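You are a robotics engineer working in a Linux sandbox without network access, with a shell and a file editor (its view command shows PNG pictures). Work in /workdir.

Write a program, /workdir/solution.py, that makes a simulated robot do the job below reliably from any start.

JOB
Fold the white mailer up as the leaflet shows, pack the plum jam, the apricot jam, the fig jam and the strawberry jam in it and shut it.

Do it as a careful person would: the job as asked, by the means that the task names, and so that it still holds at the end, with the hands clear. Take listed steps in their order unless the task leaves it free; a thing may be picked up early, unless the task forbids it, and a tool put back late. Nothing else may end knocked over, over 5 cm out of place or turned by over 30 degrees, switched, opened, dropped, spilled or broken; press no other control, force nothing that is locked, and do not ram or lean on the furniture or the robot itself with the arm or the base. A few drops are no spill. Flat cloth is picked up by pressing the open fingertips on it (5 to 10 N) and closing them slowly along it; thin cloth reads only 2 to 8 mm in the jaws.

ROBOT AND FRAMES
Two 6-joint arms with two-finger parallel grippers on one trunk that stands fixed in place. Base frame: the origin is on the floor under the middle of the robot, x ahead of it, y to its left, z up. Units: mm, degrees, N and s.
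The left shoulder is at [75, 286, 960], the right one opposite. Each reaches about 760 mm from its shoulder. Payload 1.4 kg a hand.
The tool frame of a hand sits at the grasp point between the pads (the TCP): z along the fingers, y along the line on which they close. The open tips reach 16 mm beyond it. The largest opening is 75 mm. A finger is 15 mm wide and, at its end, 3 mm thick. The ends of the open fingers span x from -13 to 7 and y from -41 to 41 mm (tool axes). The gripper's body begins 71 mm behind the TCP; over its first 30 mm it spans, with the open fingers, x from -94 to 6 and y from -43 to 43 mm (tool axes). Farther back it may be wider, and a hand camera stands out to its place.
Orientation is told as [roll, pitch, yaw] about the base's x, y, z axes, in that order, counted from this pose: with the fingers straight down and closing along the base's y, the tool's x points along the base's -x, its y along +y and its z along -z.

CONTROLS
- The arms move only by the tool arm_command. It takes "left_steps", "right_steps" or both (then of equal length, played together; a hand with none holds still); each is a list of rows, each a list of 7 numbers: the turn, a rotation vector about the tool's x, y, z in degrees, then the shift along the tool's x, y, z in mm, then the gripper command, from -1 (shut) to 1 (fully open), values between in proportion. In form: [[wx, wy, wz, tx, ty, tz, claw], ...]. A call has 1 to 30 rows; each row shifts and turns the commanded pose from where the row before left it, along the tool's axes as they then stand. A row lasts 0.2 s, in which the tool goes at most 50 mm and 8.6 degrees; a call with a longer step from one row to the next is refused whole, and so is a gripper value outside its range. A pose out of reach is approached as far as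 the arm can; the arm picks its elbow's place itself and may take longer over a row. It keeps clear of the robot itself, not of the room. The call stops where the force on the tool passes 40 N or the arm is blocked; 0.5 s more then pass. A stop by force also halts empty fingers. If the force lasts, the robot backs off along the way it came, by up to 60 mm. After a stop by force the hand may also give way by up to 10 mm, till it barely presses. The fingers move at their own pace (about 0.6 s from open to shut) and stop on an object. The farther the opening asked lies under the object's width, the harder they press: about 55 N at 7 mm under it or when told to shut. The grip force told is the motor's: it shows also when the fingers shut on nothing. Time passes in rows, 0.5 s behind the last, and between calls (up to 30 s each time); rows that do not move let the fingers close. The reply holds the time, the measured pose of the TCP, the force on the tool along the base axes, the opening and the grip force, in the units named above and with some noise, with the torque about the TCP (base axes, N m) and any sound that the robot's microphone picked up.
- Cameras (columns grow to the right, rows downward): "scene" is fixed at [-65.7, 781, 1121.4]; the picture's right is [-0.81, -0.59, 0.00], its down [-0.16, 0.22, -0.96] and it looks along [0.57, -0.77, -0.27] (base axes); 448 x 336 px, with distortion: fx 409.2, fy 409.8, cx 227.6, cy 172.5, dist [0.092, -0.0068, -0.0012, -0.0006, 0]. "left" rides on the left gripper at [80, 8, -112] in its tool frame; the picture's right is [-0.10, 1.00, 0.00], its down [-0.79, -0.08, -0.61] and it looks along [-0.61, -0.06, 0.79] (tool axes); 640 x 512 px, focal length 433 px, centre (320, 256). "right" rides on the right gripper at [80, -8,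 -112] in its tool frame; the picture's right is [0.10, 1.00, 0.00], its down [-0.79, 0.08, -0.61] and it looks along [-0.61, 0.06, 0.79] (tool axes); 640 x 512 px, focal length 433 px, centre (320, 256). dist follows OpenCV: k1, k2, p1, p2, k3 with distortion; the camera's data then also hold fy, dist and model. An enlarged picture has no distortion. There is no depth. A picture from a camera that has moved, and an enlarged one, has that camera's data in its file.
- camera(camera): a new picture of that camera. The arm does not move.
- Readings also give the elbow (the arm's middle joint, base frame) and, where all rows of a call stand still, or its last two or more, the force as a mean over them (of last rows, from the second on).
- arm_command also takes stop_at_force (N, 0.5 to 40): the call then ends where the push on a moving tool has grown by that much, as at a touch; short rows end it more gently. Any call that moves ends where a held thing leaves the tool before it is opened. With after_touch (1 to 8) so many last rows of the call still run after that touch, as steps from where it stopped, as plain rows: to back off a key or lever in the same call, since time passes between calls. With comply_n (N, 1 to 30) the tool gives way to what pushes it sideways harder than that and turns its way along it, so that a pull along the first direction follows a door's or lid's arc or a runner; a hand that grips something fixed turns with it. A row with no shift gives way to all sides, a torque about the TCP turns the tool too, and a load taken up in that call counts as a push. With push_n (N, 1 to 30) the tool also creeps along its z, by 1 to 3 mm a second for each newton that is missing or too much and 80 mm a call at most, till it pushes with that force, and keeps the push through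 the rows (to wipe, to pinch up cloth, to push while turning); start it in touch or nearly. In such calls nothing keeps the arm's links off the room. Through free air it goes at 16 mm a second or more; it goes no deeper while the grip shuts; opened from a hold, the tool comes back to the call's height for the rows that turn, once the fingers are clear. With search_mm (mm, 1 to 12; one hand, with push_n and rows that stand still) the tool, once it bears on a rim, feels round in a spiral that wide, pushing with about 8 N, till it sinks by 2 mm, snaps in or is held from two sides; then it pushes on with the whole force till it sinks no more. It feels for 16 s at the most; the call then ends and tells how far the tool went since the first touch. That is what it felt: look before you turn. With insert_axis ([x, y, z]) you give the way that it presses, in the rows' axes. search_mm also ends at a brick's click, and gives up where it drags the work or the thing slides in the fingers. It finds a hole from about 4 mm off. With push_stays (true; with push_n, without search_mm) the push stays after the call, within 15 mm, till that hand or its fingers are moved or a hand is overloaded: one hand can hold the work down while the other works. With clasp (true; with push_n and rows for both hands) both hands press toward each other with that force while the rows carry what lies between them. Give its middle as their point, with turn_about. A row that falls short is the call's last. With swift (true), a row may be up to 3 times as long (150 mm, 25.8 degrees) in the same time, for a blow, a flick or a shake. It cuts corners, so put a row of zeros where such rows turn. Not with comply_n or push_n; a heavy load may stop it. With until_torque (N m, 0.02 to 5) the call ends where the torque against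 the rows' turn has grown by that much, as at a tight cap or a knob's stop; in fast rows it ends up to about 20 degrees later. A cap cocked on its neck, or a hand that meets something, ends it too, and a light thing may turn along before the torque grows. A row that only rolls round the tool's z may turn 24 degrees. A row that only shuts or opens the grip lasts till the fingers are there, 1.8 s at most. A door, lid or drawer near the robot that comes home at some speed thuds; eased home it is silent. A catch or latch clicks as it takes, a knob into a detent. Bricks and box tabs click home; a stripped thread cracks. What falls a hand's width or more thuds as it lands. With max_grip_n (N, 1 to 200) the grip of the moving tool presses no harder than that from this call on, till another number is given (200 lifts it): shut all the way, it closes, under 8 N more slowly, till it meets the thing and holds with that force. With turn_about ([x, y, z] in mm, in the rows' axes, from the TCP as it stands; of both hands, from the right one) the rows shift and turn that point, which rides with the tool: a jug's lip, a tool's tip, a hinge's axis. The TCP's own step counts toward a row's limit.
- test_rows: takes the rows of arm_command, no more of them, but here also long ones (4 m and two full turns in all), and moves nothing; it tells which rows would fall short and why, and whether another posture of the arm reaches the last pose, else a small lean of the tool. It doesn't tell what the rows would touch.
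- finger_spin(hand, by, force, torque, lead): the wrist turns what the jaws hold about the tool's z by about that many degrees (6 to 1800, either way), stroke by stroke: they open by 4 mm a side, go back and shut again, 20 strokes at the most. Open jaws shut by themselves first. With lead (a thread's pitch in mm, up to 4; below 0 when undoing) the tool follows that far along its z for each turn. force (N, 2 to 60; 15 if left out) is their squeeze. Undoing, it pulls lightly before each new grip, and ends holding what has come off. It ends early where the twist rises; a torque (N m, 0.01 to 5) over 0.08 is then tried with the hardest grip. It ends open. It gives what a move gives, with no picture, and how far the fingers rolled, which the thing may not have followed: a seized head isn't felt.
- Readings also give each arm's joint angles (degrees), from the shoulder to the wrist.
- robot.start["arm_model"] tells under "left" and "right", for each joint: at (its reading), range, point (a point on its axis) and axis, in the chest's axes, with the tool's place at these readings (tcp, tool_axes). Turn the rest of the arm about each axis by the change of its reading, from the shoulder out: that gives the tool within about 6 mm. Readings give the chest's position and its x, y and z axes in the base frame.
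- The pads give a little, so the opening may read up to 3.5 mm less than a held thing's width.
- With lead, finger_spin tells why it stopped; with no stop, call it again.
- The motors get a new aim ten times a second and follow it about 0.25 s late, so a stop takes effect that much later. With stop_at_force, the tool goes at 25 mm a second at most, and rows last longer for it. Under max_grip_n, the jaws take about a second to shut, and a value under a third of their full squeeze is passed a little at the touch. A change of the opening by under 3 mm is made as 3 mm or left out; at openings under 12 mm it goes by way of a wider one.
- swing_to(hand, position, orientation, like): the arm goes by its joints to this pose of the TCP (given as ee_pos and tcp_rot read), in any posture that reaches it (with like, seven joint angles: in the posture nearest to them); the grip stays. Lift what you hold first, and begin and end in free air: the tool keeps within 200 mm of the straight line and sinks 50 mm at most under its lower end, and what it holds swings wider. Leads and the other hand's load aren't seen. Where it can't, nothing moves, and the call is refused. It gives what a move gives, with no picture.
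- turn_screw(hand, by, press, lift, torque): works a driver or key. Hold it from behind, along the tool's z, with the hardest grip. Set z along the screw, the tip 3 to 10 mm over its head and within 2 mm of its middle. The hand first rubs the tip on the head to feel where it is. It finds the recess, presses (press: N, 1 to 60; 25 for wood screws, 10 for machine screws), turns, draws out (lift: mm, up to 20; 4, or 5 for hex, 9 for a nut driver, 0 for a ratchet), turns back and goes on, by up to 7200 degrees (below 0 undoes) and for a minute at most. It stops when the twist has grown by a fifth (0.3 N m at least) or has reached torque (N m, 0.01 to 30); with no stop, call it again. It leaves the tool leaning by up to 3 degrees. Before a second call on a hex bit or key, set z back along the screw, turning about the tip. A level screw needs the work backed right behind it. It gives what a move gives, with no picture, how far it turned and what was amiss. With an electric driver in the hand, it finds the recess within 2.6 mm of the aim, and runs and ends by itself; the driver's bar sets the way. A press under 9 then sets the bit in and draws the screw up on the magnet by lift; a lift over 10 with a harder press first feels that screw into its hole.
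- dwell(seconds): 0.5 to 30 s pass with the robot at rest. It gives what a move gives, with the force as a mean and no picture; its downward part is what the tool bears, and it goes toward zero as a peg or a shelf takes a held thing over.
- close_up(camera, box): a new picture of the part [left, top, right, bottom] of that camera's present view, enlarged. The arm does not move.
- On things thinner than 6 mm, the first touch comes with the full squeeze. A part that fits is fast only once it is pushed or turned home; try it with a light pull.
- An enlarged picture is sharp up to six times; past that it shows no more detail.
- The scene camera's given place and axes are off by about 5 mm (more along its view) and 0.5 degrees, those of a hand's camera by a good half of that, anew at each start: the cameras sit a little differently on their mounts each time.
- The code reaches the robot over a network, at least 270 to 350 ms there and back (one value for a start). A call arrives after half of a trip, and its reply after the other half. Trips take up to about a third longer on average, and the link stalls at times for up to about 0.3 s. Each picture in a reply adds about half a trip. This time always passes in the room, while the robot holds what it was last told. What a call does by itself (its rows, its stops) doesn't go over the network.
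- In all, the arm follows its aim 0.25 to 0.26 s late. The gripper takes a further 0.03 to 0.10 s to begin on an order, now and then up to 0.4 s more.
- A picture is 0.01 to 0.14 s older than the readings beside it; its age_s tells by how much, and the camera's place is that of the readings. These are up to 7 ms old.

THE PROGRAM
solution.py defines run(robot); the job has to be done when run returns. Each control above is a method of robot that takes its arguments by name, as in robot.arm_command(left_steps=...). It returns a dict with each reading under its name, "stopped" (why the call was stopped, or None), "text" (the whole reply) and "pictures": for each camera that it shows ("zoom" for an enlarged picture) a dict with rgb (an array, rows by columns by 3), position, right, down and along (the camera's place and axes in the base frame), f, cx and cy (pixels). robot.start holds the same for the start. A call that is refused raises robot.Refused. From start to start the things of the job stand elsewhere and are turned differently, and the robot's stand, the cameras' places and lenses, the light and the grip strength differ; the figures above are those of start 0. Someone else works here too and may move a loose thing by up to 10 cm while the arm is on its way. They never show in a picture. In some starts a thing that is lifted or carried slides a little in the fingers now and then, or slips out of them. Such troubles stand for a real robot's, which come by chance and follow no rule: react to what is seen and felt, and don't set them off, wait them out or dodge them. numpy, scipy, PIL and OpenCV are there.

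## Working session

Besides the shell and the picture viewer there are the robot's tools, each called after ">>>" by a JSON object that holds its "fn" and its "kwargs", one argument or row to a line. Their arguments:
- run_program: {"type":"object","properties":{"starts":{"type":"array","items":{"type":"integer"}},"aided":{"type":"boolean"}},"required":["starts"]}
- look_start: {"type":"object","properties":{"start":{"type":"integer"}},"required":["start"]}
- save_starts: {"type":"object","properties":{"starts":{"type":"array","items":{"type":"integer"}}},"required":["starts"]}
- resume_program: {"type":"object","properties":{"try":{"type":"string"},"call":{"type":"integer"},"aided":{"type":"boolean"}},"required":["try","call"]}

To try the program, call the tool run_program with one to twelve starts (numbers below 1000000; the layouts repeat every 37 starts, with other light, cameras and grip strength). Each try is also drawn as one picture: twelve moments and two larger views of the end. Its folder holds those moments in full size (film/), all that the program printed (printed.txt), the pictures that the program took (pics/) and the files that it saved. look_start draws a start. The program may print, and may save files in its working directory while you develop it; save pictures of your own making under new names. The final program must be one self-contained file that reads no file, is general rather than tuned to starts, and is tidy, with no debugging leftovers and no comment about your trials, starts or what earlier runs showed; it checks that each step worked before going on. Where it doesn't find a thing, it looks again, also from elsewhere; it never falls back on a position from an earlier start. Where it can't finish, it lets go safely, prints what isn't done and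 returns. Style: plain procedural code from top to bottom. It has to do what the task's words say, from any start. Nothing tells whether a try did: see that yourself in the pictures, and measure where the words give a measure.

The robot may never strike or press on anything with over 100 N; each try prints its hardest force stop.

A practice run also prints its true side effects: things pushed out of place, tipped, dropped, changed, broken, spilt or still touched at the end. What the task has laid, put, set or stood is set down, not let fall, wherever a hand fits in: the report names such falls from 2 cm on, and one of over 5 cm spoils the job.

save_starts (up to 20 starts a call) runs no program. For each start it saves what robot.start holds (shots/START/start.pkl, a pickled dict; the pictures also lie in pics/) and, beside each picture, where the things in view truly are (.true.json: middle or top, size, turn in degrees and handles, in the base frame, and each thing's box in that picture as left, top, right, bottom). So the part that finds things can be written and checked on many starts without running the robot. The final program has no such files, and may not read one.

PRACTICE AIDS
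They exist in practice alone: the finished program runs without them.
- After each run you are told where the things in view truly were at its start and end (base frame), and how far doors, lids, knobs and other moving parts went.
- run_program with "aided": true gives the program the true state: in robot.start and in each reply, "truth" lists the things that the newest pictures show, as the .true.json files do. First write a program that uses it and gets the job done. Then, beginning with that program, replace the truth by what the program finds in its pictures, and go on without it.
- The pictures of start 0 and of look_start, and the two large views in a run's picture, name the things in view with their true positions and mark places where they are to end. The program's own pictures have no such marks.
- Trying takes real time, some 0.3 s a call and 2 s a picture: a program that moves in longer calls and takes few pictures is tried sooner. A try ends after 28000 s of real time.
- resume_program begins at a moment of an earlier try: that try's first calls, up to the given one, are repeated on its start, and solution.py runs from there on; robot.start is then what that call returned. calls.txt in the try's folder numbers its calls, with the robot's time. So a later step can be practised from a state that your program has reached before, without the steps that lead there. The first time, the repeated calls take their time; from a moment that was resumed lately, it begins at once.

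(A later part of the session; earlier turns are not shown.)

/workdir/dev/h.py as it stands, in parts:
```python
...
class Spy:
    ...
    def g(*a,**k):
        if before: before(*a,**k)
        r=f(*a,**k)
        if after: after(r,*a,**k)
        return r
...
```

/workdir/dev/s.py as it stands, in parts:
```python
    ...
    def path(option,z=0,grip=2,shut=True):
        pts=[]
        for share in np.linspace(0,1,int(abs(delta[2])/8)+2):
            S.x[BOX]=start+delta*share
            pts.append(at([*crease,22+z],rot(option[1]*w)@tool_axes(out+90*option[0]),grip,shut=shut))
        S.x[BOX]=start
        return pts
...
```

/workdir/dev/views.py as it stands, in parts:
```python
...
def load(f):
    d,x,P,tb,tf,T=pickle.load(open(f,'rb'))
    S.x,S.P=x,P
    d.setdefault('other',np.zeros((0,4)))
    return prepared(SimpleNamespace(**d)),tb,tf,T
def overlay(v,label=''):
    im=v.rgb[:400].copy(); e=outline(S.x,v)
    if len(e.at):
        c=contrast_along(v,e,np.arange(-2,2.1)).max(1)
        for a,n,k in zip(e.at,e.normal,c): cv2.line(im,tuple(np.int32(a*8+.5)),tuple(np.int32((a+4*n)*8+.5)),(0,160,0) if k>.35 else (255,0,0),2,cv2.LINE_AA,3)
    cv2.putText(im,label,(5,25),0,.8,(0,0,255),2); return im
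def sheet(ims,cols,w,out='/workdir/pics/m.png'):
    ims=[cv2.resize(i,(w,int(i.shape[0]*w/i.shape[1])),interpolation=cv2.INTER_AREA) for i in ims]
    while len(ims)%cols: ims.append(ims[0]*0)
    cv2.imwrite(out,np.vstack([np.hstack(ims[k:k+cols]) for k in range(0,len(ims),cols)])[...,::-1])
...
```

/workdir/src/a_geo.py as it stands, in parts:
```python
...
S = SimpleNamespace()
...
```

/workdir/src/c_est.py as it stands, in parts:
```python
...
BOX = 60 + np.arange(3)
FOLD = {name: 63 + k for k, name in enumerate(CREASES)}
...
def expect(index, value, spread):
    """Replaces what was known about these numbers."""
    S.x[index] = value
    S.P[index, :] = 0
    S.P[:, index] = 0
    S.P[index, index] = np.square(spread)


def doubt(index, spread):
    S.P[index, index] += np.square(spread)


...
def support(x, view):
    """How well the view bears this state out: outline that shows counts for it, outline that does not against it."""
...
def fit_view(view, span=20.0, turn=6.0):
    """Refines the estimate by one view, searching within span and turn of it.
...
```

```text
truly, parts that move: white mailer right front ear turns from 90 (shut) to 0 (open) degrees: -0 at the start, -61.3 to 168.4 on the way, 89.5 at the end; white mailer right inner wall turns from 90 (shut) to 0 (open) degrees: 0 at the start, 0 to 130 on the way, 94.8 at the end; white mailer right wall top turns from 90 (shut) to 0 (open) degrees: 0 at the start, -0.2 to 87.8 on the way, 84.5 at the end; white mailer right outer wall turns from 90 (shut) to 0 (open) degrees: -0 at the start, -0.3 to 90.4 on the way, 89.6 at the end; white mailer front wall turns from 90 (shut) to 0 (open) degrees: 0 at the start, 0 to 158.4 on the way, 89.3 at the end; white mailer right back ear turns from 90 (shut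) to 0 (open) degrees: 0 at the start, -40.1 to 172 on the way, 89.5 at the end; white mailer back wall turns from 90 (shut) to 0 (open) degrees: -0 at the start, -0.3 to 160.8 on the way, 90.9 at the end; white mailer left front ear turns from 90 (shut) to 0 (open) degrees: -0 at the start, -61.3 to 163.5 on the way, 89.5 at the end

start 5: the program ran to its end; ended at 1278 s after 457 calls; force stops 0; side effects: none; picture: runs/079_start5/film.png
truly, at the start (base frame, mm): white mailer middle [453.0, 264.0, 771.0], turned -88.0 degrees; plum jam middle [400.0, -58.0, 799.0], turned -105.0 degrees; white mailer inside top [457.0, 264.0, 773.0], turned -88.0 degrees; apricot jam middle [364.0, -130.0, 799.0], turned -129.0 degrees; fig jam middle [436.0, -166.0, 799.0], turned -105.0 degrees; strawberry jam middle [472.0, -94.0, 799.0], turned -129.0 degrees; white mailer right front ear middle [370.0, 150.0, 771.0], turned to -0.0 degrees (shut 90.0, open 0.0); white mailer front wall middle [364.0, 260.0, 771.0], turned to 0.0 degrees (shut 90.0, open 0.0); white mailer right outer wall middle [458.0, 144.0, 771.0], turned to -0.0 degrees (shut 90.0, open 0.0); white mailer right wall top middle [459.0, 109.0, 771.0], turned to 0.0 degrees (shut 90.0, open 0.0); white mailer left front ear middle [361.0, 371.0, 771.0], turned to -0.0 degrees (shut 90.0, open 0.0); white mailer right inner wall middle [461.0, 75.0, 771.0], turned to 0.0 degrees (shut 90.0, open 0.0); white mailer left outer wall middle [448.0, 384.0, 771.0], turned to -0.0 degrees (shut 90.0, open 0.0); white mailer right back ear middle [545.0, 157.0, 771.0], turned to -0.0 degrees (shut 90.0, open 0.0); white mailer back wall middle [542.0, 267.0, 771.0], turned to -0.0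 degrees (shut 90.0, open 0.0); white mailer left wall top middle [446.0, 419.0, 771.0], turned to 0.0 degrees (shut 90.0, open 0.0)
truly, at the end (base frame, mm): white mailer middle [410.0, 105.0, 771.0], turned -36.0 degrees; white mailer left wall top middle [341.0, 155.0, 835.0], turned to 88.7 degrees (shut 90.0, open 0.0); white mailer lid middle [410.0, 106.0, 842.0], turned to 81.6 degrees (shut 90.0, open 0.0); white mailer left lid wing middle [346.0, 148.0, 819.0], turned to 88.8 degrees (shut 90.0, open 0.0); white mailer tuck flap middle [378.0, 61.0, 821.0], turned to 96.9 degrees (shut 90.0, open 0.0); white mailer left front ear middle [322.0, 128.0, 802.0], turned to 89.5 degrees (shut 90.0, open 0.0); white mailer left inner wall middle [344.0, 152.0, 804.0], turned to 90.6 degrees (shut 90.0, open 0.0); white mailer left outer wall middle [338.0, 157.0, 803.0], turned to 89.6 degrees (shut 90.0, open 0.0); white mailer front wall middle [376.0, 58.0, 803.0], turned to 89.4 degrees (shut 90.0, open 0.0); white mailer back wall middle [443.0, 151.0, 803.0], turned to 90.9 degrees (shut 90.0, open 0.0); white mailer right wall top middle [479.0, 55.0, 835.0], turned to 86.0 degrees (shut 90.0, open 0.0); white mailer right lid wing middle [471.0, 58.0, 819.0], turned to 89.8 degrees (shut 90.0, open 0.0); white mailer right inner wall middle [476.0, 57.0, 804.0], turned to 93.4 degrees (shut 90.0, open 0.0); white mailer right outer wall middle [482.0, 53.0, 803.0], turned to 89.6 degrees (shut 90.0, open 0.0); jam tray middle [418.0, -112.0, 776.0], turned -117.0 degrees
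truly, parts that move: white mailer right front ear turns from 90 (shut) to 0 (open) degrees: -0 at the start, -57.3 to 167.3 on the way, 89.5 at the end; white mailer front wall turns from 90 (shut) to 0 (open) degrees: 0 at the start, 0 to 157.1 on the way, 89.4 at the end; white mailer right outer wall turns from 90 (shut) to 0 (open) degrees: -0 at the start, -0.1 to 90.5 on the way, 89.6 at the end; white mailer right wall top turns from 90 (shut) to 0 (open) degrees: 0 at the start, -0.1 to 89.5 on the way, 86 at the end; white mailer left front ear turns from 90 (shut) to 0 (open) degrees: -0 at the start, -57.3 to 165.8 on the way, 89.5 at the end; white mailer right inner wall turns from 90 (shut) to 0 (open) degrees: 0 at the start, 0 to 131.3 on the way, 93.4 at the end; white mailer left outer wall turns from 90 (shut) to 0 (open) degrees: -0 at the start, -0.2 to 89.8 on the way, 89.6 at the end; white mailer right back ear turns from 90 (shut) to 0 (open) degrees: -0 at the start, -77.4 to 172 on the way, 89.5 at the end

start 44: the program ran to its end; ended at 1272 s after 468 calls; force stops 1, the hardest at 41 N; side effects: none; picture: runs/079_start44/film.png
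truly, at the start (base frame, mm): white mailer middle [376.0, 319.0, 771.0], turned -111.0 degrees; plum jam middle [455.0, -19.0, 799.0], turned -107.0 degrees; white mailer inside top [380.0, 317.0, 773.0], turned -111.0 degrees; apricot jam middle [416.0, -89.0, 799.0], turned -131.0 degrees; fig jam middle [486.0, -128.0, 799.0], turned -107.0 degrees; strawberry jam middle [525.0, -58.0, 799.0], turned -131.0 degrees; white mailer right outer wall middle [333.0, 207.0, 771.0], turned to -0.0 degrees (shut 90.0, open 0.0); white mailer right wall top middle [320.0, 174.0, 771.0], turned to 0.0 degrees (shut 90.0, open 0.0); white mailer right front ear middle [254.0, 247.0, 771.0], turned to -0.0 degrees (shut 90.0, open 0.0); white mailer right back ear middle [418.0, 184.0, 771.0], turned to 0.0 degrees (shut 90.0, open 0.0); white mailer front wall middle [293.0, 350.0, 771.0], turned to 0.0 degrees (shut 90.0, open 0.0); white mailer right inner wall middle [308.0, 142.0, 771.0], turned to 0.0 degrees (shut 90.0, open 0.0); white mailer back wall middle [459.0, 286.0, 771.0], turned to -0.0 degrees (shut 90.0, open 0.0); white mailer right lid wing middle [505.0, 161.0, 771.0], turned to 0.0 degrees (shut 90.0, open 0.0); white mailer left outer wall middle [419.0, 430.0, 771.0], turned to -0.0 degrees (shut 90.0, open 0.0); white mailer lid middle [541.0, 255.0, 771.0], turned to 0.0 degrees (shut 90.0, open 0.0)
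truly, at the end (base frame, mm): white mailer middle [370.0, 127.0, 771.0], turned -39.0 degrees; white mailer left wall top middle [303.0, 180.0, 835.0], turned to 88.1 degrees (shut 90.0, open 0.0); white mailer lid middle [370.0, 127.0, 834.0], turned to 89.6 degrees (shut 90.0, open 0.0); white mailer left lid wing middle [310.0, 176.0, 811.0], turned to 89.0 degrees (shut 90.0, open 0.0); white mailer left front ear middle [283.0, 155.0, 802.0], turned to 89.5 degrees (shut 90.0, open 0.0); white mailer tuck flap middle [335.0, 84.0, 805.0], turned to 90.1 degrees (shut 90.0, open 0.0); white mailer left inner wall middle [306.0, 178.0, 804.0], turned to 91.2 degrees (shut 90.0, open 0.0); white mailer left outer wall middle [301.0, 182.0, 803.0], turned to 89.6 degrees (shut 90.0, open 0.0); white mailer front wall middle [333.0, 82.0, 803.0], turned to 89.3 degrees (shut 90.0, open 0.0); white mailer back wall middle [406.0, 171.0, 803.0], turned to 90.9 degrees (shut 90.0, open 0.0); white mailer right wall top middle [436.0, 73.0, 835.0], turned to 81.9 degrees (shut 90.0, open 0.0); white mailer right lid wing middle [430.0, 78.0, 811.0], turned to 89.0 degrees (shut 90.0, open 0.0); white mailer right inner wall middle [433.0, 76.0, 804.0], turned to 97.3 degrees (shut 90.0, open 0.0); white mailer right outer wall middle [439.0, 71.0, 803.0], turned to 89.6 degrees (shut 90.0, open 0.0); jam tray middle [470.0, -74.0, 776.0], turned -119.0 degrees
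truly, parts that move: white mailer right outer wall turns from 90 (shut) to 0 (open) degrees: -0 at the start, -0.2 to 90.4 on the way, 89.6 at the end; white mailer right wall top turns from 90 (shut) to 0 (open) degrees: 0 at the start, -0.2 to 85.6 on the way, 81.9 at the end; white mailer right front ear turns from 90 (shut) to 0 (open) degrees: -0 at the start, -54.7 to 166.8 on the way, 89.5 at the end; white mailer right back ear turns from 90 (shut) to 0 (open) degrees: 0 at the start, -76.9 to 172 on the way, 89.5 at the end; white mailer front wall turns from 90 (shut) to 0 (open) degrees: 0 at the start, 0 to 156.3 on the way, 89.3 at the end; white mailer right inner wall turns from 90 (shut) to 0 (open) degrees: 0 at the start, -0.1 to 131.3 on the way, 97.3 at the end; white mailer back wall turns from 90 (shut) to 0 (open) degrees: -0 at the start, -0.1 to 160.9 on the way, 90.9 at the end; white mailer right lid wing turns from 90 (shut) to 0 (open) degrees: 0 at the start, 0 to 159.7 on the way, 89 at the end

start 26: the program ran to its end; ended at 1489 s after 450 calls; force stops 0; side effects: none; picture: runs/079_start26/film.png
truly, at the start (base frame, mm): white mailer middle [390.0, 75.0, 771.0], turned -14.0 degrees; plum jam middle [416.0, -317.0, 799.0], turned -14.0 degrees; white mailer inside top [391.0, 79.0, 773.0], turned -14.0 degrees; apricot jam middle [488.0, -352.0, 799.0], turned -38.0 degrees; fig jam middle [523.0, -280.0, 799.0], turned -14.0 degrees; strawberry jam middle [451.0, -245.0, 799.0], turned -38.0 degrees; white mailer left front ear middle [262.0, 17.0, 771.0], turned to -0.0 degrees (shut 90.0, open 0.0); white mailer left outer wall middle [274.0, 104.0, 771.0], turned to -0.0 degrees (shut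 90.0, open 0.0); white mailer left wall top middle [240.0, 113.0, 771.0], turned to -0.0 degrees (shut 90.0, open 0.0); white mailer left inner wall middle [207.0, 121.0, 771.0], turned to -0.0 degrees (shut 90.0, open 0.0); white mailer front wall middle [369.0, -11.0, 771.0], turned to 0.0 degrees (shut 90.0, open 0.0); white mailer left back ear middle [305.0, 187.0, 771.0], turned to 0.0 degrees (shut 90.0, open 0.0); white mailer back wall middle [412.0, 162.0, 771.0], turned to -0.0 degrees (shut 90.0, open 0.0); white mailer right front ear middle [476.0, -37.0, 771.0], turned to -0.0 degrees (shut 90.0, open 0.0); jam tray middle [469.0, -298.0, 776.0], turned -26.0 degrees; white mailer left lid wing middle [336.0, 271.0, 771.0], turned to 0.0 degrees (shut 90.0, open 0.0)
truly, at the end (base frame, mm): white mailer middle [395.0, 137.0, 771.0], turned -17.0 degrees; plum jam middle [416.0, -317.0, 799.0], turned -14.0 degrees; white mailer inside top [396.0, 140.0, 773.0], turned -17.0 degrees; apricot jam middle [488.0, -352.0, 799.0], turned -38.0 degrees; fig jam middle [523.0, -280.0, 799.0], turned -14.0 degrees; strawberry jam middle [451.0, -245.0, 799.0], turned -38.0 degrees; white mailer left front ear middle [263.0, 86.0, 772.0], turned to 0.0 degrees (shut 90.0, open 0.0); white mailer left inner wall middle [214.0, 193.0, 772.0], turned to -0.0 degrees (shut 90.0, open 0.0); white mailer left wall top middle [247.0, 183.0, 772.0], turned to -0.0 degrees (shut 90.0, open 0.0); white mailer left outer wall middle [280.0, 173.0, 772.0], turned to 0.0 degrees (shut 90.0, open 0.0); white mailer front wall middle [368.0, 52.0, 772.0], turned to 0.0 degrees (shut 90.0, open 0.0); white mailer left back ear middle [315.0, 253.0, 772.0], turned to 0.1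 degrees (shut 90.0, open 0.0); white mailer left lid wing middle [352.0, 335.0, 772.0], turned to 0.1 degrees (shut 90.0, open 0.0); white mailer tuck flap middle [472.0, 385.0, 772.0], turned to -0.0 degrees (shut 90.0, open 0.0); white mailer back wall middle [421.0, 222.0, 771.0], turned to -0.0 degrees (shut 90.0, open 0.0); white mailer lid middle [447.0, 305.0, 772.0], turned to 0.0 degrees (shut 90.0, open 0.0)
truly, parts that move: white mailer left front ear turns from 90 (shut) to 0 (open) degrees: -0 at the start, -0 to -0 on the way, 0 at the end; white mailer left outer wall turns from 90 (shut) to 0 (open) degrees: -0 at the start, -0 to -0 on the way, 0 at the end; white mailer left wall top turns from 90 (shut) to 0 (open) degrees: -0 at the start, -0 to -0 on the way, -0 at the end; white mailer left inner wall turns from 90 (shut) to 0 (open) degrees: -0 at the start, -0 to -0 on the way, -0 at the end; white mailer front wall turns from 90 (shut) to 0 (open) degrees: 0 at the start, 0 to 0 on the way, 0 at the end; white mailer left back ear turns from 90 (shut) to 0 (open) degrees: 0 at the start, 0 to 0.1 on the way, 0.1 at the end; white mailer back wall turns from 90 (shut) to 0 (open) degrees: -0 at the start, -0 to -0 on the way, -0 at the end; white mailer right front ear turns from 90 (shut) to 0 (open) degrees: -0 at the start, -0 to -0 on the way, 0 at the end
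Stopped because a flap of the blank could not be raised. Not done: folding the mailer up, packing the jars, shutting the lid.

start 83: the program ran to its end; ended at 1301 s after 480 calls; force stops 1, the hardest at 46 N; side effects: none; picture: runs/079_start83/film.png
truly, at the start (base frame, mm): white mailer middle [473.0, 316.0, 771.0], turned -74.0 degrees; plum jam middle [544.0, -131.0, 799.0], turned 47.0 degrees; white mailer inside top [477.0, 317.0, 773.0], turned -74.0 degrees; apricot jam middle [609.0, -85.0, 799.0], turned 23.0 degrees; fig jam middle [564.0, -20.0, 799.0], turned 47.0 degrees; strawberry jam middle [498.0, -65.0, 799.0], turned 23.0 degrees; white mailer front wall middle [388.0, 291.0, 771.0], turned to 0.0 degrees (shut 90.0, open 0.0); white mailer right front ear middle [420.0, 185.0, 771.0], turned to -0.0 degrees (shut 90.0, open 0.0); white mailer left front ear middle [358.0, 397.0, 771.0], turned to -0.0 degrees (shut 90.0, open 0.0); white mailer right outer wall middle [507.0, 201.0, 771.0], turned to -0.0 degrees (shut 90.0, open 0.0); white mailer right wall top middle [517.0, 167.0, 771.0], turned to -0.0 degrees (shut 90.0, open 0.0); white mailer left outer wall middle [439.0, 431.0, 771.0], turned to -0.0 degrees (shut 90.0, open 0.0); white mailer right inner wall middle [526.0, 134.0, 771.0], turned to 0.0 degrees (shut 90.0, open 0.0); white mailer left wall top middle [430.0, 464.0, 771.0], turned to -0.0 degrees (shut 90.0, open 0.0); white mailer back wall middle [559.0, 341.0, 771.0], turned to -0.0 degrees (shut 90.0, open 0.0); white mailer right back ear middle [588.0, 235.0, 771.0], turned to -0.0 degrees (shut 90.0, open 0.0)
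truly, at the end (base frame, mm): white mailer middle [419.0, 89.0, 771.0], turned -39.0 degrees; white mailer left wall top middle [353.0, 143.0, 835.0], turned to 89.6 degrees (shut 90.0, open 0.0); white mailer lid middle [420.0, 89.0, 838.0], turned to 85.1 degrees (shut 90.0, open 0.0); white mailer left lid wing middle [358.0, 137.0, 815.0], turned to 88.9 degrees (shut 90.0, open 0.0); white mailer left front ear middle [333.0, 118.0, 802.0], turned to 89.5 degrees (shut 90.0, open 0.0); white mailer tuck flap middle [384.0, 47.0, 814.0], turned to 94.2 degrees (shut 90.0, open 0.0); white mailer left inner wall middle [356.0, 141.0, 804.0], turned to 89.8 degrees (shut 90.0, open 0.0); white mailer left outer wall middle [351.0, 145.0, 803.0], turned to 89.6 degrees (shut 90.0, open 0.0); white mailer front wall middle [383.0, 44.0, 803.0], turned to 89.4 degrees (shut 90.0, open 0.0); white mailer back wall middle [455.0, 133.0, 803.0], turned to 90.9 degrees (shut 90.0, open 0.0); white mailer right wall top middle [485.0, 35.0, 835.0], turned to 83.8 degrees (shut 90.0, open 0.0); white mailer right inner wall middle [482.0, 37.0, 804.0], turned to 95.5 degrees (shut 90.0, open 0.0); white mailer right outer wall middle [488.0, 33.0, 803.0], turned to 89.6 degrees (shut 90.0, open 0.0); jam tray middle [554.0, -75.0, 776.0], turned 35.0 degrees
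truly, parts that move: white mailer front wall turns from 90 (shut) to 0 (open) degrees: 0 at the start, 0 to 156.5 on the way, 89.4 at the end; white mailer right front ear turns from 90 (shut) to 0 (open) degrees: -0 at the start, -55 to 166.6 on the way, 89.5 at the end; white mailer left front ear turns from 90 (shut) to 0 (open) degrees: -0 at the start, -55 to 166.7 on the way, 89.5 at the end; white mailer right outer wall turns from 90 (shut) to 0 (open) degrees: -0 at the start, -0.1 to 90.4 on the way, 89.6 at the end; white mailer right wall top turns from 90 (shut) to 0 (open) degrees: -0 at the start, -0 to 87.2 on the way, 83.8 at the end; white mailer left outer wall turns from 90 (shut) to 0 (open) degrees: -0 at the start, -0.2 to 89.9 on the way, 89.6 at the end; white mailer right inner wall turns from 90 (shut) to 0 (open) degrees: 0 at the start, 0 to 129.5 on the way, 95.5 at the end; white mailer left wall top turns from 90 (shut) to 0 (open) degrees: -0 at the start, -1.6 to 98.2 on the way, 89.6 at the end

start 12: the program ran to its end; ended at 1446 s after 541 calls; force stops 0; side effects: jam box left side is still touched; picture: runs/079_start12/film.png
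truly, at the start (base frame, mm): white mailer middle [330.0, 122.0, 771.0], turned -102.0 degrees; plum jam middle [461.0, -255.0, 799.0], turned -137.0 degrees; white mailer inside top [334.0, 121.0, 773.0], turned -102.0 degrees; apricot jam middle [392.0, -297.0, 799.0], turned -161.0 degrees; fig jam middle [434.0, -365.0, 799.0], turned -137.0 degrees; strawberry jam middle [502.0, -324.0, 799.0], turned -161.0 degrees; white mailer right outer wall middle [304.0, 5.0, 771.0], turned to -0.0 degrees (shut 90.0, open 0.0); white mailer right front ear middle [221.0, 33.0, 771.0], turned to -0.0 degrees (shut 90.0, open 0.0); white mailer right wall top middle [297.0, -29.0, 771.0], turned to 0.0 degrees (shut 90.0, open 0.0); white mailer right inner wall middle [290.0, -63.0, 771.0], turned to 0.0 degrees (shut 90.0, open 0.0); white mailer front wall middle [244.0, 141.0, 771.0], turned to 0.0 degrees (shut 90.0, open 0.0); white mailer right back ear middle [392.0, -5.0, 771.0], turned to 0.0 degrees (shut 90.0, open 0.0); white mailer back wall middle [417.0, 103.0, 771.0], turned to -0.0 degrees (shut 90.0, open 0.0); white mailer right lid wing middle [482.0, -14.0, 771.0], turned to 0.0 degrees (shut 90.0, open 0.0); white mailer left front ear middle [268.0, 249.0, 771.0], turned to -0.0 degrees (shut 90.0, open 0.0); white mailer left outer wall middle [356.0, 239.0, 771.0], turned to -0.0 degrees (shut 90.0, open 0.0)
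truly, at the end (base frame, mm): white mailer middle [270.0, -74.0, 771.0], turned -33.0 degrees; plum jam middle [318.0, -65.0, 796.0], turned -85.0 degrees; apricot jam middle [293.0, -102.0, 796.0], turned -106.0 degrees; fig jam middle [247.0, -73.0, 796.0], turned -72.0 degrees; white mailer left lid wing middle [210.0, -31.0, 864.0], turned to 97.4 degrees (shut 90.0, open 0.0); white mailer tuck flap middle [248.0, -108.0, 917.0], turned to 62.0 degrees (shut 90.0, open 0.0); white mailer lid middle [282.0, -56.0, 878.0], turned to 37.2 degrees (shut 90.0, open 0.0); white mailer left wall top middle [196.0, -25.0, 836.0], turned to 63.7 degrees (shut 90.0, open 0.0); white mailer left inner wall middle [216.0, -38.0, 816.0], turned to 74.6 degrees (shut 90.0, open 0.0); white mailer left outer wall middle [195.0, -24.0, 803.0], turned to 86.5 degrees (shut 90.0, open 0.0); white mailer left back ear middle [216.0, -1.0, 801.0], turned to 89.4 degrees (shut 90.0, open 0.0); white mailer front wall middle [239.0, -121.0, 803.0], turned to 91.2 degrees (shut 90.0, open 0.0); white mailer back wall middle [301.0, -26.0, 803.0], turned to 91.2 degrees (shut 90.0, open 0.0); white mailer right outer wall middle [344.0, -122.0, 803.0], turned to 89.6 degrees (shut 90.0, open 0.0); jam tray middle [447.0, -310.0, 776.0], turned -149.0 degrees
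truly, parts that move: white mailer right outer wall turns from 90 (shut) to 0 (open) degrees: -0 at the start, -0.1 to 90.4 on the way, 89.6 at the end; white mailer right front ear turns from 90 (shut) to 0 (open) degrees: -0 at the start, -56.1 to 166.3 on the way, 89.5 at the end; white mailer right wall top turns from 90 (shut) to 0 (open) degrees: 0 at the start, -0.2 to 89.7 on the way, 86.4 at the end; white mailer right inner wall turns from 90 (shut) to 0 (open) degrees: 0 at the start, 0 to 120.8 on the way, 92.8 at the end; white mailer front wall turns from 90 (shut) to 0 (open) degrees: 0 at the start, 0 to 157.1 on the way, 91.2 at the end; white mailer right back ear turns from 90 (shut) to 0 (open) degrees: 0 at the start, -76.1 to 172 on the way, 89.5 at the end; white mailer back wall turns from 90 (shut) to 0 (open) degrees: -0 at the start, -0.1 to 160.6 on the way, 91.2 at the end; white mailer right lid wing turns from 90 (shut) to 0 (open) degrees: 0 at the start, 0 to 165.2 on the way, 89.3 at the end
Stopped because the lid does not stay shut. Not done: shutting the lid.

start 68: the program ran to its end; ended at 1114 s after 411 calls; force stops 0; side effects: none; picture: runs/079_start68/film.png
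truly, at the start (base frame, mm): white mailer middle [425.0, 186.0, 771.0], turned -100.0 degrees; plum jam middle [605.0, -75.0, 799.0], turned 178.0 degrees; white mailer inside top [429.0, 185.0, 773.0], turned -100.0 degrees; apricot jam middle [528.0, -55.0, 799.0], turned 154.0 degrees; fig jam middle [508.0, -133.0, 799.0], turned 178.0 degrees; strawberry jam middle [585.0, -153.0, 799.0], turned 154.0 degrees; white mailer right front ear middle [319.0, 92.0, 771.0], turned to -0.0 degrees (shut 90.0, open 0.0); white mailer front wall middle [337.0, 201.0, 771.0], turned to -0.0 degrees (shut 90.0, open 0.0); white mailer right outer wall middle [404.0, 67.0, 771.0], turned to -0.0 degrees (shut 90.0, open 0.0); white mailer right wall top middle [398.0, 33.0, 771.0], turned to 0.0 degrees (shut 90.0, open 0.0); white mailer right inner wall middle [392.0, -1.0, 771.0], turned to 0.0 degrees (shut 90.0, open 0.0); white mailer left front ear middle [357.0, 310.0, 771.0], turned to -0.0 degrees (shut 90.0, open 0.0); white mailer right back ear middle [492.0, 62.0, 771.0], turned to 0.0 degrees (shut 90.0, open 0.0); white mailer back wall middle [513.0, 170.0, 771.0], turned to -0.0 degrees (shut 90.0, open 0.0); white mailer left outer wall middle [445.0, 304.0, 771.0], turned to -0.0 degrees (shut 90.0, open 0.0); white mailer left wall top middle [451.0, 338.0, 771.0], turned to 0.0 degrees (shut 90.0, open 0.0)
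truly, at the end (base frame, mm): white mailer middle [442.0, 92.0, 771.0], turned -31.0 degrees; white mailer left wall top middle [369.0, 136.0, 835.0], turned to 88.6 degrees (shut 90.0, open 0.0); white mailer lid middle [442.0, 92.0, 832.0], turned to 91.3 degrees (shut 90.0, open 0.0); white mailer left lid wing middle [376.0, 133.0, 809.0], turned to 89.1 degrees (shut 90.0, open 0.0); white mailer left front ear middle [352.0, 108.0, 802.0], turned to 89.5 degrees (shut 90.0, open 0.0); white mailer left outer wall middle [366.0, 138.0, 803.0], turned to 89.6 degrees (shut 90.0, open 0.0); white mailer front wall middle [412.0, 42.0, 803.0], turned to 89.3 degrees (shut 90.0, open 0.0); white mailer tuck flap middle [413.0, 45.0, 802.0], turned to 88.3 degrees (shut 90.0, open 0.0); white mailer back wall middle [471.0, 141.0, 803.0], turned to 91.1 degrees (shut 90.0, open 0.0); white mailer right wall top middle [514.0, 48.0, 835.0], turned to 81.1 degrees (shut 90.0, open 0.0); white mailer right inner wall middle [511.0, 50.0, 805.0], turned to 98.2 degrees (shut 90.0, open 0.0); white mailer right outer wall middle [517.0, 46.0, 803.0], turned to 89.6 degrees (shut 90.0, open 0.0); jam tray middle [558.0, -105.0, 776.0], turned 165.0 degrees
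truly, parts that move: white mailer right front ear turns from 90 (shut) to 0 (open) degrees: -0 at the start, -51.1 to 167.2 on the way, 89.5 at the end; white mailer front wall turns from 90 (shut) to 0 (open) degrees: -0 at the start, -0 to 155.3 on the way, 89.3 at the end; white mailer right outer wall turns from 90 (shut) to 0 (open) degrees: -0 at the start, -0.1 to 90.4 on the way, 89.6 at the end; white mailer right wall top turns from 90 (shut) to 0 (open) degrees: 0 at the start, -0.1 to 84.5 on the way, 81.1 at the end; white mailer right inner wall turns from 90 (shut) to 0 (open) degrees: 0 at the start, 0 to 132.4 on the way, 98.2 at the end; white mailer left front ear turns from 90 (shut) to 0 (open) degrees: -0 at the start, -51.1 to 167.3 on the way, 89.5 at the end; white mailer right back ear turns from 90 (shut) to 0 (open) degrees: 0 at the start, -77 to 172 on the way, 89.5 at the end; white mailer back wall turns from 90 (shut) to 0 (open) degrees: -0 at the start, -0.2 to 160.9 on the way, 91.1 at the end
```

```bash
cd /workdir; cat > dev/g.sh <<'E'
#!/bin/bash
# g.sh run_startK from to [width]: log lines between two call numbers
awk -v a=$2 -v b=$3 '{for(i=1;i<=3;i++) if($i ~ /^[0-9]+$/){n=$i;break}} n>=a && n<=b' /workdir/runs/$1/log.txt | sed 's/ true .*//; s/(the readings are from after the stop); the commanded pose is now the measured one//; s/\. \+/ /g' | cut -c1-${4:-150}
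E
chmod +x dev/g.sh; grep -h edge runs/079_start{8,53,58,19,1,87,5,44,26,83,12,68}/log.txt | tr '\n' ' '; echo; dev/g.sh 079_start58 38 75 | grep -v lids; echo; dev/g.sh 079_start26 38 80| grep -v lids;  echo; dev/g.sh 079_start8 40 56| grep -v lids
```

```text
  edge 326.0   edge 334.0   edge 164.0   edge 236.0   edge 164.0   edge 334.0   edge 278.0   edge 230.0   edge 152.0   edge 266.0   edge 164.0   edge 324.0 
  fit 38 r [0.8]  moved [-1 -0 -0.] off [   9 7 -180.]
== 38 t98 find_jars 4 [534 173 -39.]
== 43 t111 fold_up [534 173 -39.]
== 43 t111 slide [365 195  12] [534 173 -39.]
   45  l [51 -1 94.] F [-4 -1 -0.] g 70.0 0  B[525 167 141.]
  fit 46 l [0.41, 0.41, 0.2]  moved [-1 -2 1.] off [  11 7 -180.]
   47  l [44 -4 -1.] F [-1 -2 18.] g 69.8 0  B[525 167 141.]
   49  l [-107 -47 2.] F [3 1 8.] g 69.8 0  B[391 212 147.]
   50  l [51 1 92.] F [-0 -0 -2.] g 70.0 0  B[384 215 147.]
  fit 52 l [0.0, 0.12, 0.16] FAILED moved [0 0 0.] off [ -19 -20 -135.]
  fit 54 l [0.04, 0.11, 0.08] FAILED moved [0 0 0.] off [ -19 -20 -135.]
  fit 57 l [0.08, 0.1, 0.21] FAILED moved [0 0 0.] off [ -19 -20 -135.]
  fit 60 l [0.04, 0.23, 0.14] FAILED moved [0 0 0.] off [ -19 -20 -135.]
  fit 63 l [0.07, 0.08, 0.08] FAILED moved [0 0 0.] off [ -19 -20 -135.]
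  fit 65 l [0.05, 0.15, 0.18] FAILED moved [0 0 0.] off [ -19 -20 -135.]
   !! UPSET 65 the mailer cannot be made out in ['raise_flap', 'until', 'stroke', 'placed_for', 'slide', 'survey']
== 65 t187 recover [365 195 12.]
  fit 67 l [0.06, 0.13, 0.13] FAILED moved [0 0 0.] off [ -19 -20 -135.]
  fit 69 l [0.05, 0.13, 0.13] FAILED moved [0 0 0.] off [ -19 -20 -135.]
  fit 72 l [0.08, 0.1, 0.17] FAILED moved [0 0 0.] off [ -19 -20 -135.]
  fit 75 l [0.1, 0.21, 0.16] FAILED moved [0 0 0.] off [ -19 -20 -135.]

  fit 38 r [0.93]  moved [ 1 0 -0.] off [-1 10 1.]
== 38 t96 find_jars 4 [389 84 77.]
== 43 t109 fold_up [389 84 77.]
== 43 t109 slide [335 195  27] [389 84 77.]
   45  l [48 2 93.] F [1 0 0.] g 69.9 0  B[390 75 76.]
  fit 46 l [0.98]  moved [-4 -0 -0.] off [-1 13 1.]
   47  l [49 6 -0.] F [-1 3 17.] g 69.9 0  B[390 75 76.]
   48  l [114 35 0.] F [-3 -2 8.] g 69.9 0  B[396 114 73.]
   49  l [49 -2 93.] F [ 1 1 -1.] g 69.9 0  B[395 118 73.]
  fit 51 l [0.11, 0.15, 0.14] FAILED moved [0 0 0.] off [-60 77 -46.]
  fit 53 l [0.11, 0.11, 0.46] FAILED moved [0 0 0.] off [-60 77 -46.]
  fit 56 l [0.14, 0.15, 0.09] FAILED moved [0 0 0.] off [-60 77 -46.]
  fit 59 l [0.11, 0.11, 0.09] FAILED moved [0 0 0.] off [-60 77 -46.]
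  fit 62 l [0.12, 0.18, 0.16] FAILED moved [0 0 0.] off [-60 77 -46.]
  fit 64 l [0.12, 0.14, 0.14] FAILED moved [0 0 0.] off [-60 77 -46.]
   !! UPSET 64 the mailer cannot be made out in ['raise_flap', 'until', 'stroke', 'placed_for', 'slide', 'survey']
== 64 t179 recover [335 195 27.]
  fit 66 l [0.12, 0.14, 0.15] FAILED moved [0 0 0.] off [-60 77 -46.]
  fit 68 l [0.12, 0.11, 0.74]  moved [71 96 1.] off [-3 11 1.]
== 68 t191 slide [335 195  27] [392 129 74.]
   69  l [50 -1 94.] F [1 2 0.] g 69.9 0  B[395 118 73.]
  fit 70 l [0.98]  moved [ 0 0 -0.] off [-3 11 1.]
   71  l [50 5 0.] F [ 1 1 13.] g 69.9 0  B[395 118 73.]
   72  l [73 36 1.] F [-2 -2 7.] g 69.9 0  B[396 126 73.]
   73  l [49 -2 94.] F [-1 0 -1.] g 69.9 0  B[395 131 73.]
  fit 75 l [0.1, 0.13, 0.13] FAILED moved [0 0 0.] off [-60 64 -46.]
  fit 77 l [0.11, 0.12, 0.55] FAILED moved [0 0 0.] off [-60 64 -46.]
  fit 80 l [0.13, 0.13, 0.1] FAILED moved [0 0 0.] off [-60 64 -46.]

== 43 t107 fold_up [470 160 -1.]
== 43 t107 lift_flap l 12 [-1, -35] wL 0 [470 160 -1.]
   45  l [187 98 73.] F [-4 -0 1.] g 74.9 0  B[478 158 -1.]
  fit 46 l [0.98]  moved [-3 -5 1.] off [-4 5 -1.]
   47  l [179 101 -4.] F [-2 2 21.] g 57.4 0  B[478 158 -1.]
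   48  l [179 98 4.] F [ 1 1 15.] g 52.1 8 wL=14 B[478 158 -1.]
   49  l [182 88 18.] F [-2 -0 20.] g 48.8 10 wL=57 B[478 158 -1.]
   50  l [186 117 75.] F [ 4 -1 0.] g 74.9 0 wL=25 B[480 166 -1.]
  fit 51 l [1.0]  moved [-1 -7 0.] off [-5 4 -1.] wL=26~1/25
== 51 t134 slide [371 195 12.] [475 170 -2.]
   52  l [47 -2 90.] F [ 3 -1 0.] g 70.0 0 wL=25 B[480 166 -1.]
  fit 53 l [0.99]  moved [ 0 2 -0.] off [-5 1 -0.]
   54  l [45 -1 -1.] F [-2 1 15.] g 70.0 0 wL=25 B[480 166 -1.]
   55  l [-41 34 1.] F [ 4 -2 6.] g 70.0 0  B[425 187 4.]
   56  l [50 -0 92.] F [-0 -1 -1.] g 70.0 0  B[419 188 4.]
```

```bash
cd /workdir && dev/g.sh 079_start19 20 40 120; echo;  dev/g.sh 079_start58 0 38 100 | grep fit | head -5; echo; grep -E "==|!!" runs/079_start1/log.txt | tail -22 | cut -c1-160; echo; for k in 5 83 53; do tail -11 runs/079_start$k/log.txt | cut -c1-130; done
```

```text
   20  l [ 2 63 68.] F [ 0 -1 -0.] g 75.0 0  B[395 258 71.]
  fit 21 l [0.83]  moved [ 0 -0 1.] off [-2 -3 -1.]
  edge 236.0
  fit 29 r [0.1, 0.38, 0.42] FAILED moved [0 0 0.] off [-2 -2 -1.]
   30  r [-88 11 74.] F [ 3 -0 0.] g 75.0 0  B[395 258 71.]
  fit 31 r [0.27, 0.33, 0.27] FAILED moved [0 0 0.] off [-2 -2 -1.]
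   32  r [-93 2 51.] F [ 3 0 -2.] g 75.0 0  B[395 258 71.]
  fit 33 r [0.04, 0.27, 0.19] FAILED moved [0 0 0.] off [-2 -2 -1.]
   34  r [-109 -9 69.] F [-2 2 0.] g 75.0 0  B[395 258 71.]
  fit 35 r [0.07, 0.16, 0.14] FAILED moved [0 0 0.] off [-2 -2 -1.]
   36  r [-115 -11 62.] F [ 2 -1 -0.] g 75.0 0  B[395 258 71.]
  fit 37 r [0.0, 0.19, 0.21] FAILED moved [0 0 0.] off [-2 -2 -1.]
   38  r [-111 -36 67.] F [ 2 0 -2.] g 75.0 0  B[395 258 71.]
  fit 39 r [0.18, 0.21, 0.19] FAILED moved [0 0 0.] off [-2 -2 -1.]
   !! UNFINISHED 39 the right camera does not show the blank
== end 40 110.3  B[395 258 71.]

  fit 5 l [0.2, 0.2, 0.74]  moved [-97 -89 -7.] off [  10 9 -179.]
  fit 7 l [0.56, 0.56, 0.56]  moved [-5 1 -2.] off [  11 3 -180.]
  fit 9 l [0.75]  moved [-0 3 5.] off [   7 2 -180.]
  fit 11 l [0.65]  moved [ 0 -1 1.] off [   9 3 -181.]
  fit 13 l [0.77]  moved [ 0 -1 -0.] off [  10 3 -181.]

== 213 t646 close_side right 0 [387. 181.  22.]
== 213 t646 drag [390 195   0] [387. 181.  22.]
== 221 t668 drag [390 195   0] [382. 182.  22.]
== 228 t686 drag [390 195   0] [383. 182.  22.]
   !! UPSET 232 the jaws missed the flap in ['fold_up', 'until', 'close_side', 'placed_for', 'drag']
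== 232 t698 recover [383. 183.  22.]
== 236 t706 close_side right 1 [382. 186.  22.]
== 236 t706 drag [390 195   0] [382. 186.  22.]
   !! UPSET 240 the jaws missed the flap in ['fold_up', 'until', 'close_side', 'placed_for', 'drag']
== 240 t719 recover [381. 185.  22.]
== 244 t727 close_side right 2 [380. 186.  22.]
== 244 t727 drag [390 195   0] [380. 186.  22.]
== 251 t745 drag [390 195   0] [383. 183.  22.]
   !! UPSET 255 the jaws missed the flap in ['fold_up', 'until', 'close_side', 'placed_for', 'drag']
== 255 t757 recover [383. 184.  22.]
== 259 t765 close_side right 3 [382. 186.  22.]
== 259 t765 drag [390 195   0] [382. 186.  22.]
== 266 t784 drag [390 195   0] [383. 183.  22.]
   !! UPSET 270 the jaws missed the flap in ['fold_up', 'until', 'close_side', 'placed_for', 'drag']
== 270 t796 recover [383. 184.  22.]
   !! UNFINISHED 274 the right side wall is not locked
== end 274 804.7 feR=-24 front=77 back=30 feL=-24 iL=18 wL=69 lid=-11 B[377. 178.  21.]

  fit 445 l [0.82]  moved [-0.  3.  0.] off [-6.  1. -1.]
  . 446  l [121.   1. 101.] F [ 2. -2. -0.] g 74.9 0 wR=90 lid=-73 wL=88 tuck=83 B[411. 106.  54.]
  . 448  l [-34.   3. 113.] F [1. 1. 2.] g 74.9 0 wR=90 lid=45 wL=88 tuck=83 B[411. 106.  54.]
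  . 449  l [-25.   3. 102.] F [-2.  1.  4.] g 35.7 2 wR=90 lid=57 wL=88 tuck=124 B[411. 106.  54.]
  . 450  l [-35.   3.  80.] F [-1.  2.  3.] g 42.7 1 wR=90 lid=72 wL=89 tuck=115 B[411. 106.  54.]
  . 451  l [-69.   9.  61.] F [ 2. -1.  4.] g 74.9 1 wR=90 lid=89 wL=89 tuck=90 B[410. 105.  54.]
  . 452  l [-68.  11.  54.] F [-3.  8. 25.] g 74.5 1 wR=90 lid=91 wL=89 tuck=88 B[410. 105.  54.]
  fit 455 l [0.74]  moved [ 8.  1. -1.] off [-9. -4. -1.] lid=82~22/82 tuck=85~2/97WRONG
  fit 457 l [0.88]  moved [-1.  2.  1.] off [-6. -5. -0.] lid=135~18/82 tuck=85~2/97WRONG
  lid seen at 91.0 lid=82 wL=89 tuck=97 B[410. 105.  54.]
== end 457 1276.8 lid=82 wL=89 tuck=97 B[410. 105.  54.]
  fit 468 l [0.76]  moved [-3.  1.  1.] off [-13.  14.   1.]
  . 469  l [117.   1.  93.] F [ 2. -2. -1.] g 74.9 0 wL=87 lid=-74 wR=89 tuck=82 B[420.  92.  50.]
  . 471  l [-32.   1. 114.] F [-1.  2.  6.] g 74.9 0 wL=88 lid=40 wR=89 tuck=88 B[421.  90.  50.]
  . 472  l [-27.   2. 101.] F [-1. -0.  4.] g 37.4 2 wL=88 lid=57 wR=89 tuck=123 B[421.  90.  50.]
  . 473  l [-36.   2.  78.] F [-2.  3.  7.] g 41.0 2 wL=89 lid=73 wR=89 tuck=117 B[421.  90.  50.]
  . 474  l [-73.  10.  58.] F [ 2. -1.  4.] g 74.9 1 wL=89 lid=91 tuck=88 B[419.  89.  51.]
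  . 475  l [-71.  12.  51.] F [-2.  7. 24.] g 74.9 1 wL=89 lid=91 tuck=88 B[419.  89.  51.]
  fit 478 l [0.82]  moved [14.  5.  1.] off [-15.   5.   1.] lid=77~21/85 tuck=82~2/94WRONG
  fit 480 l [0.89]  moved [-1.  1.  1.] off [-13.   6.   1.] lid=130~17/85 tuck=82~2/94WRONG
  lid seen at 91.0 wL=89 lid=85 tuck=94 B[419.  89.  51.]
== end 480 1300.4 wL=89 lid=85 tuck=94 B[419.  89.  51.]
== 439 t1224 shut_lid 1 [413.  46.  48.]
  fit 441 l [0.93]  moved [ 2. -0. -0.] off [3. 5. 0.]
  . 442  l [-33.   3. 113.] F [0. 0. 1.] g 75.0 0 wL=88 lid=47 wR=88 tuck=82 B[409.  40.  48.]
  . 443  l [-24.   2. 103.] F [-0.  2.  4.] g 35.5 2 wL=88 lid=60 wR=88 tuck=118 B[408.  40.  48.]
  . 444  l [-33.   2.  82.] F [-2.  0.  5.] g 42.0 2 wL=89 lid=72 wR=89 tuck=108 B[408.  40.  48.]
  . 445  l [-70.  10.  62.] F [ 2. -1.  4.] g 75.0 0 wL=89 lid=90 wR=89 tuck=90 B[407.  39.  48.]
  . 446  l [-68.  11.  54.] F [-2.  8. 24.] g 75.0 0 wL=89 lid=92 wR=89 tuck=88 B[407.  39.  48.]
  fit 449 l [0.85]  moved [ 4. -1. -0.] off [2. 5. 1.] lid=84~1/90 tuck=81~2/90WRONG
  fit 451 l [0.91]  moved [-2.  2. -0.] off [5. 6. 1.] lid=121~18/90 tuck=81~2/90WRONG
  lid seen at 91.0 wL=89 lid=90 tuck=90 B[407.  39.  48.]
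== end 451 1262.6 wL=89 lid=90 tuck=90 B[407.  39.  48.]
```

```bash
cd /workdir && cat > /tmp/e.py <<'E'
import sys,json; sys.path.insert(0,'/workdir/dev')
from views import *
np.set_printoptions(precision=0,suppress=True,linewidth=200)
A=np.array([60,70,76,79,82,85,88,91])
print(A); ims=[]
for f in ['5/v455','5/v457','83/v478','83/v480','53/v449','53/v451']:
    v,tb,tf,T=load(f'/workdir/runs/079_start{f}.pkl'); expect(FOLD['lid'],tf['lid'],0); expect(FOLD['tuck'],tf['tuck'],0); doubt(BOX,(4,4,1.5)); r=fit_view(v)
    o=[]; ims.append(overlay(v,f))
    for a in A:
        x=S.x.copy(); x[FOLD['lid']]=a; x[FOLD['tuck']]=90+.85*(90-a); o.append(support(x,v))
    print(f,round(r,2),np.array(o)-o[-1])
sheet(ims,3,560)
E
python3 /tmp/e.py
```

```text
[60 70 76 79 82 85 88 91]
5/v455 0.66 [-23. -22. -17. -13.  -1.  -1.  -2.   0.]
5/v457 0.81 [-18. -14. -12.  -8.  -0.  -0.   1.   0.]
83/v478 0.75 [-24. -23. -20. -15. -10.  -2.  -0.   0.]
83/v480 0.8 [-21. -17. -15. -11.  -5.  -4.  -2.   0.]
53/v449 0.8 [-26. -25. -19. -15.  -7.  -3.  -3.   0.]
53/v451 0.85 [-5. -0.  0.  2.  9.  7.  0.  0.]
```

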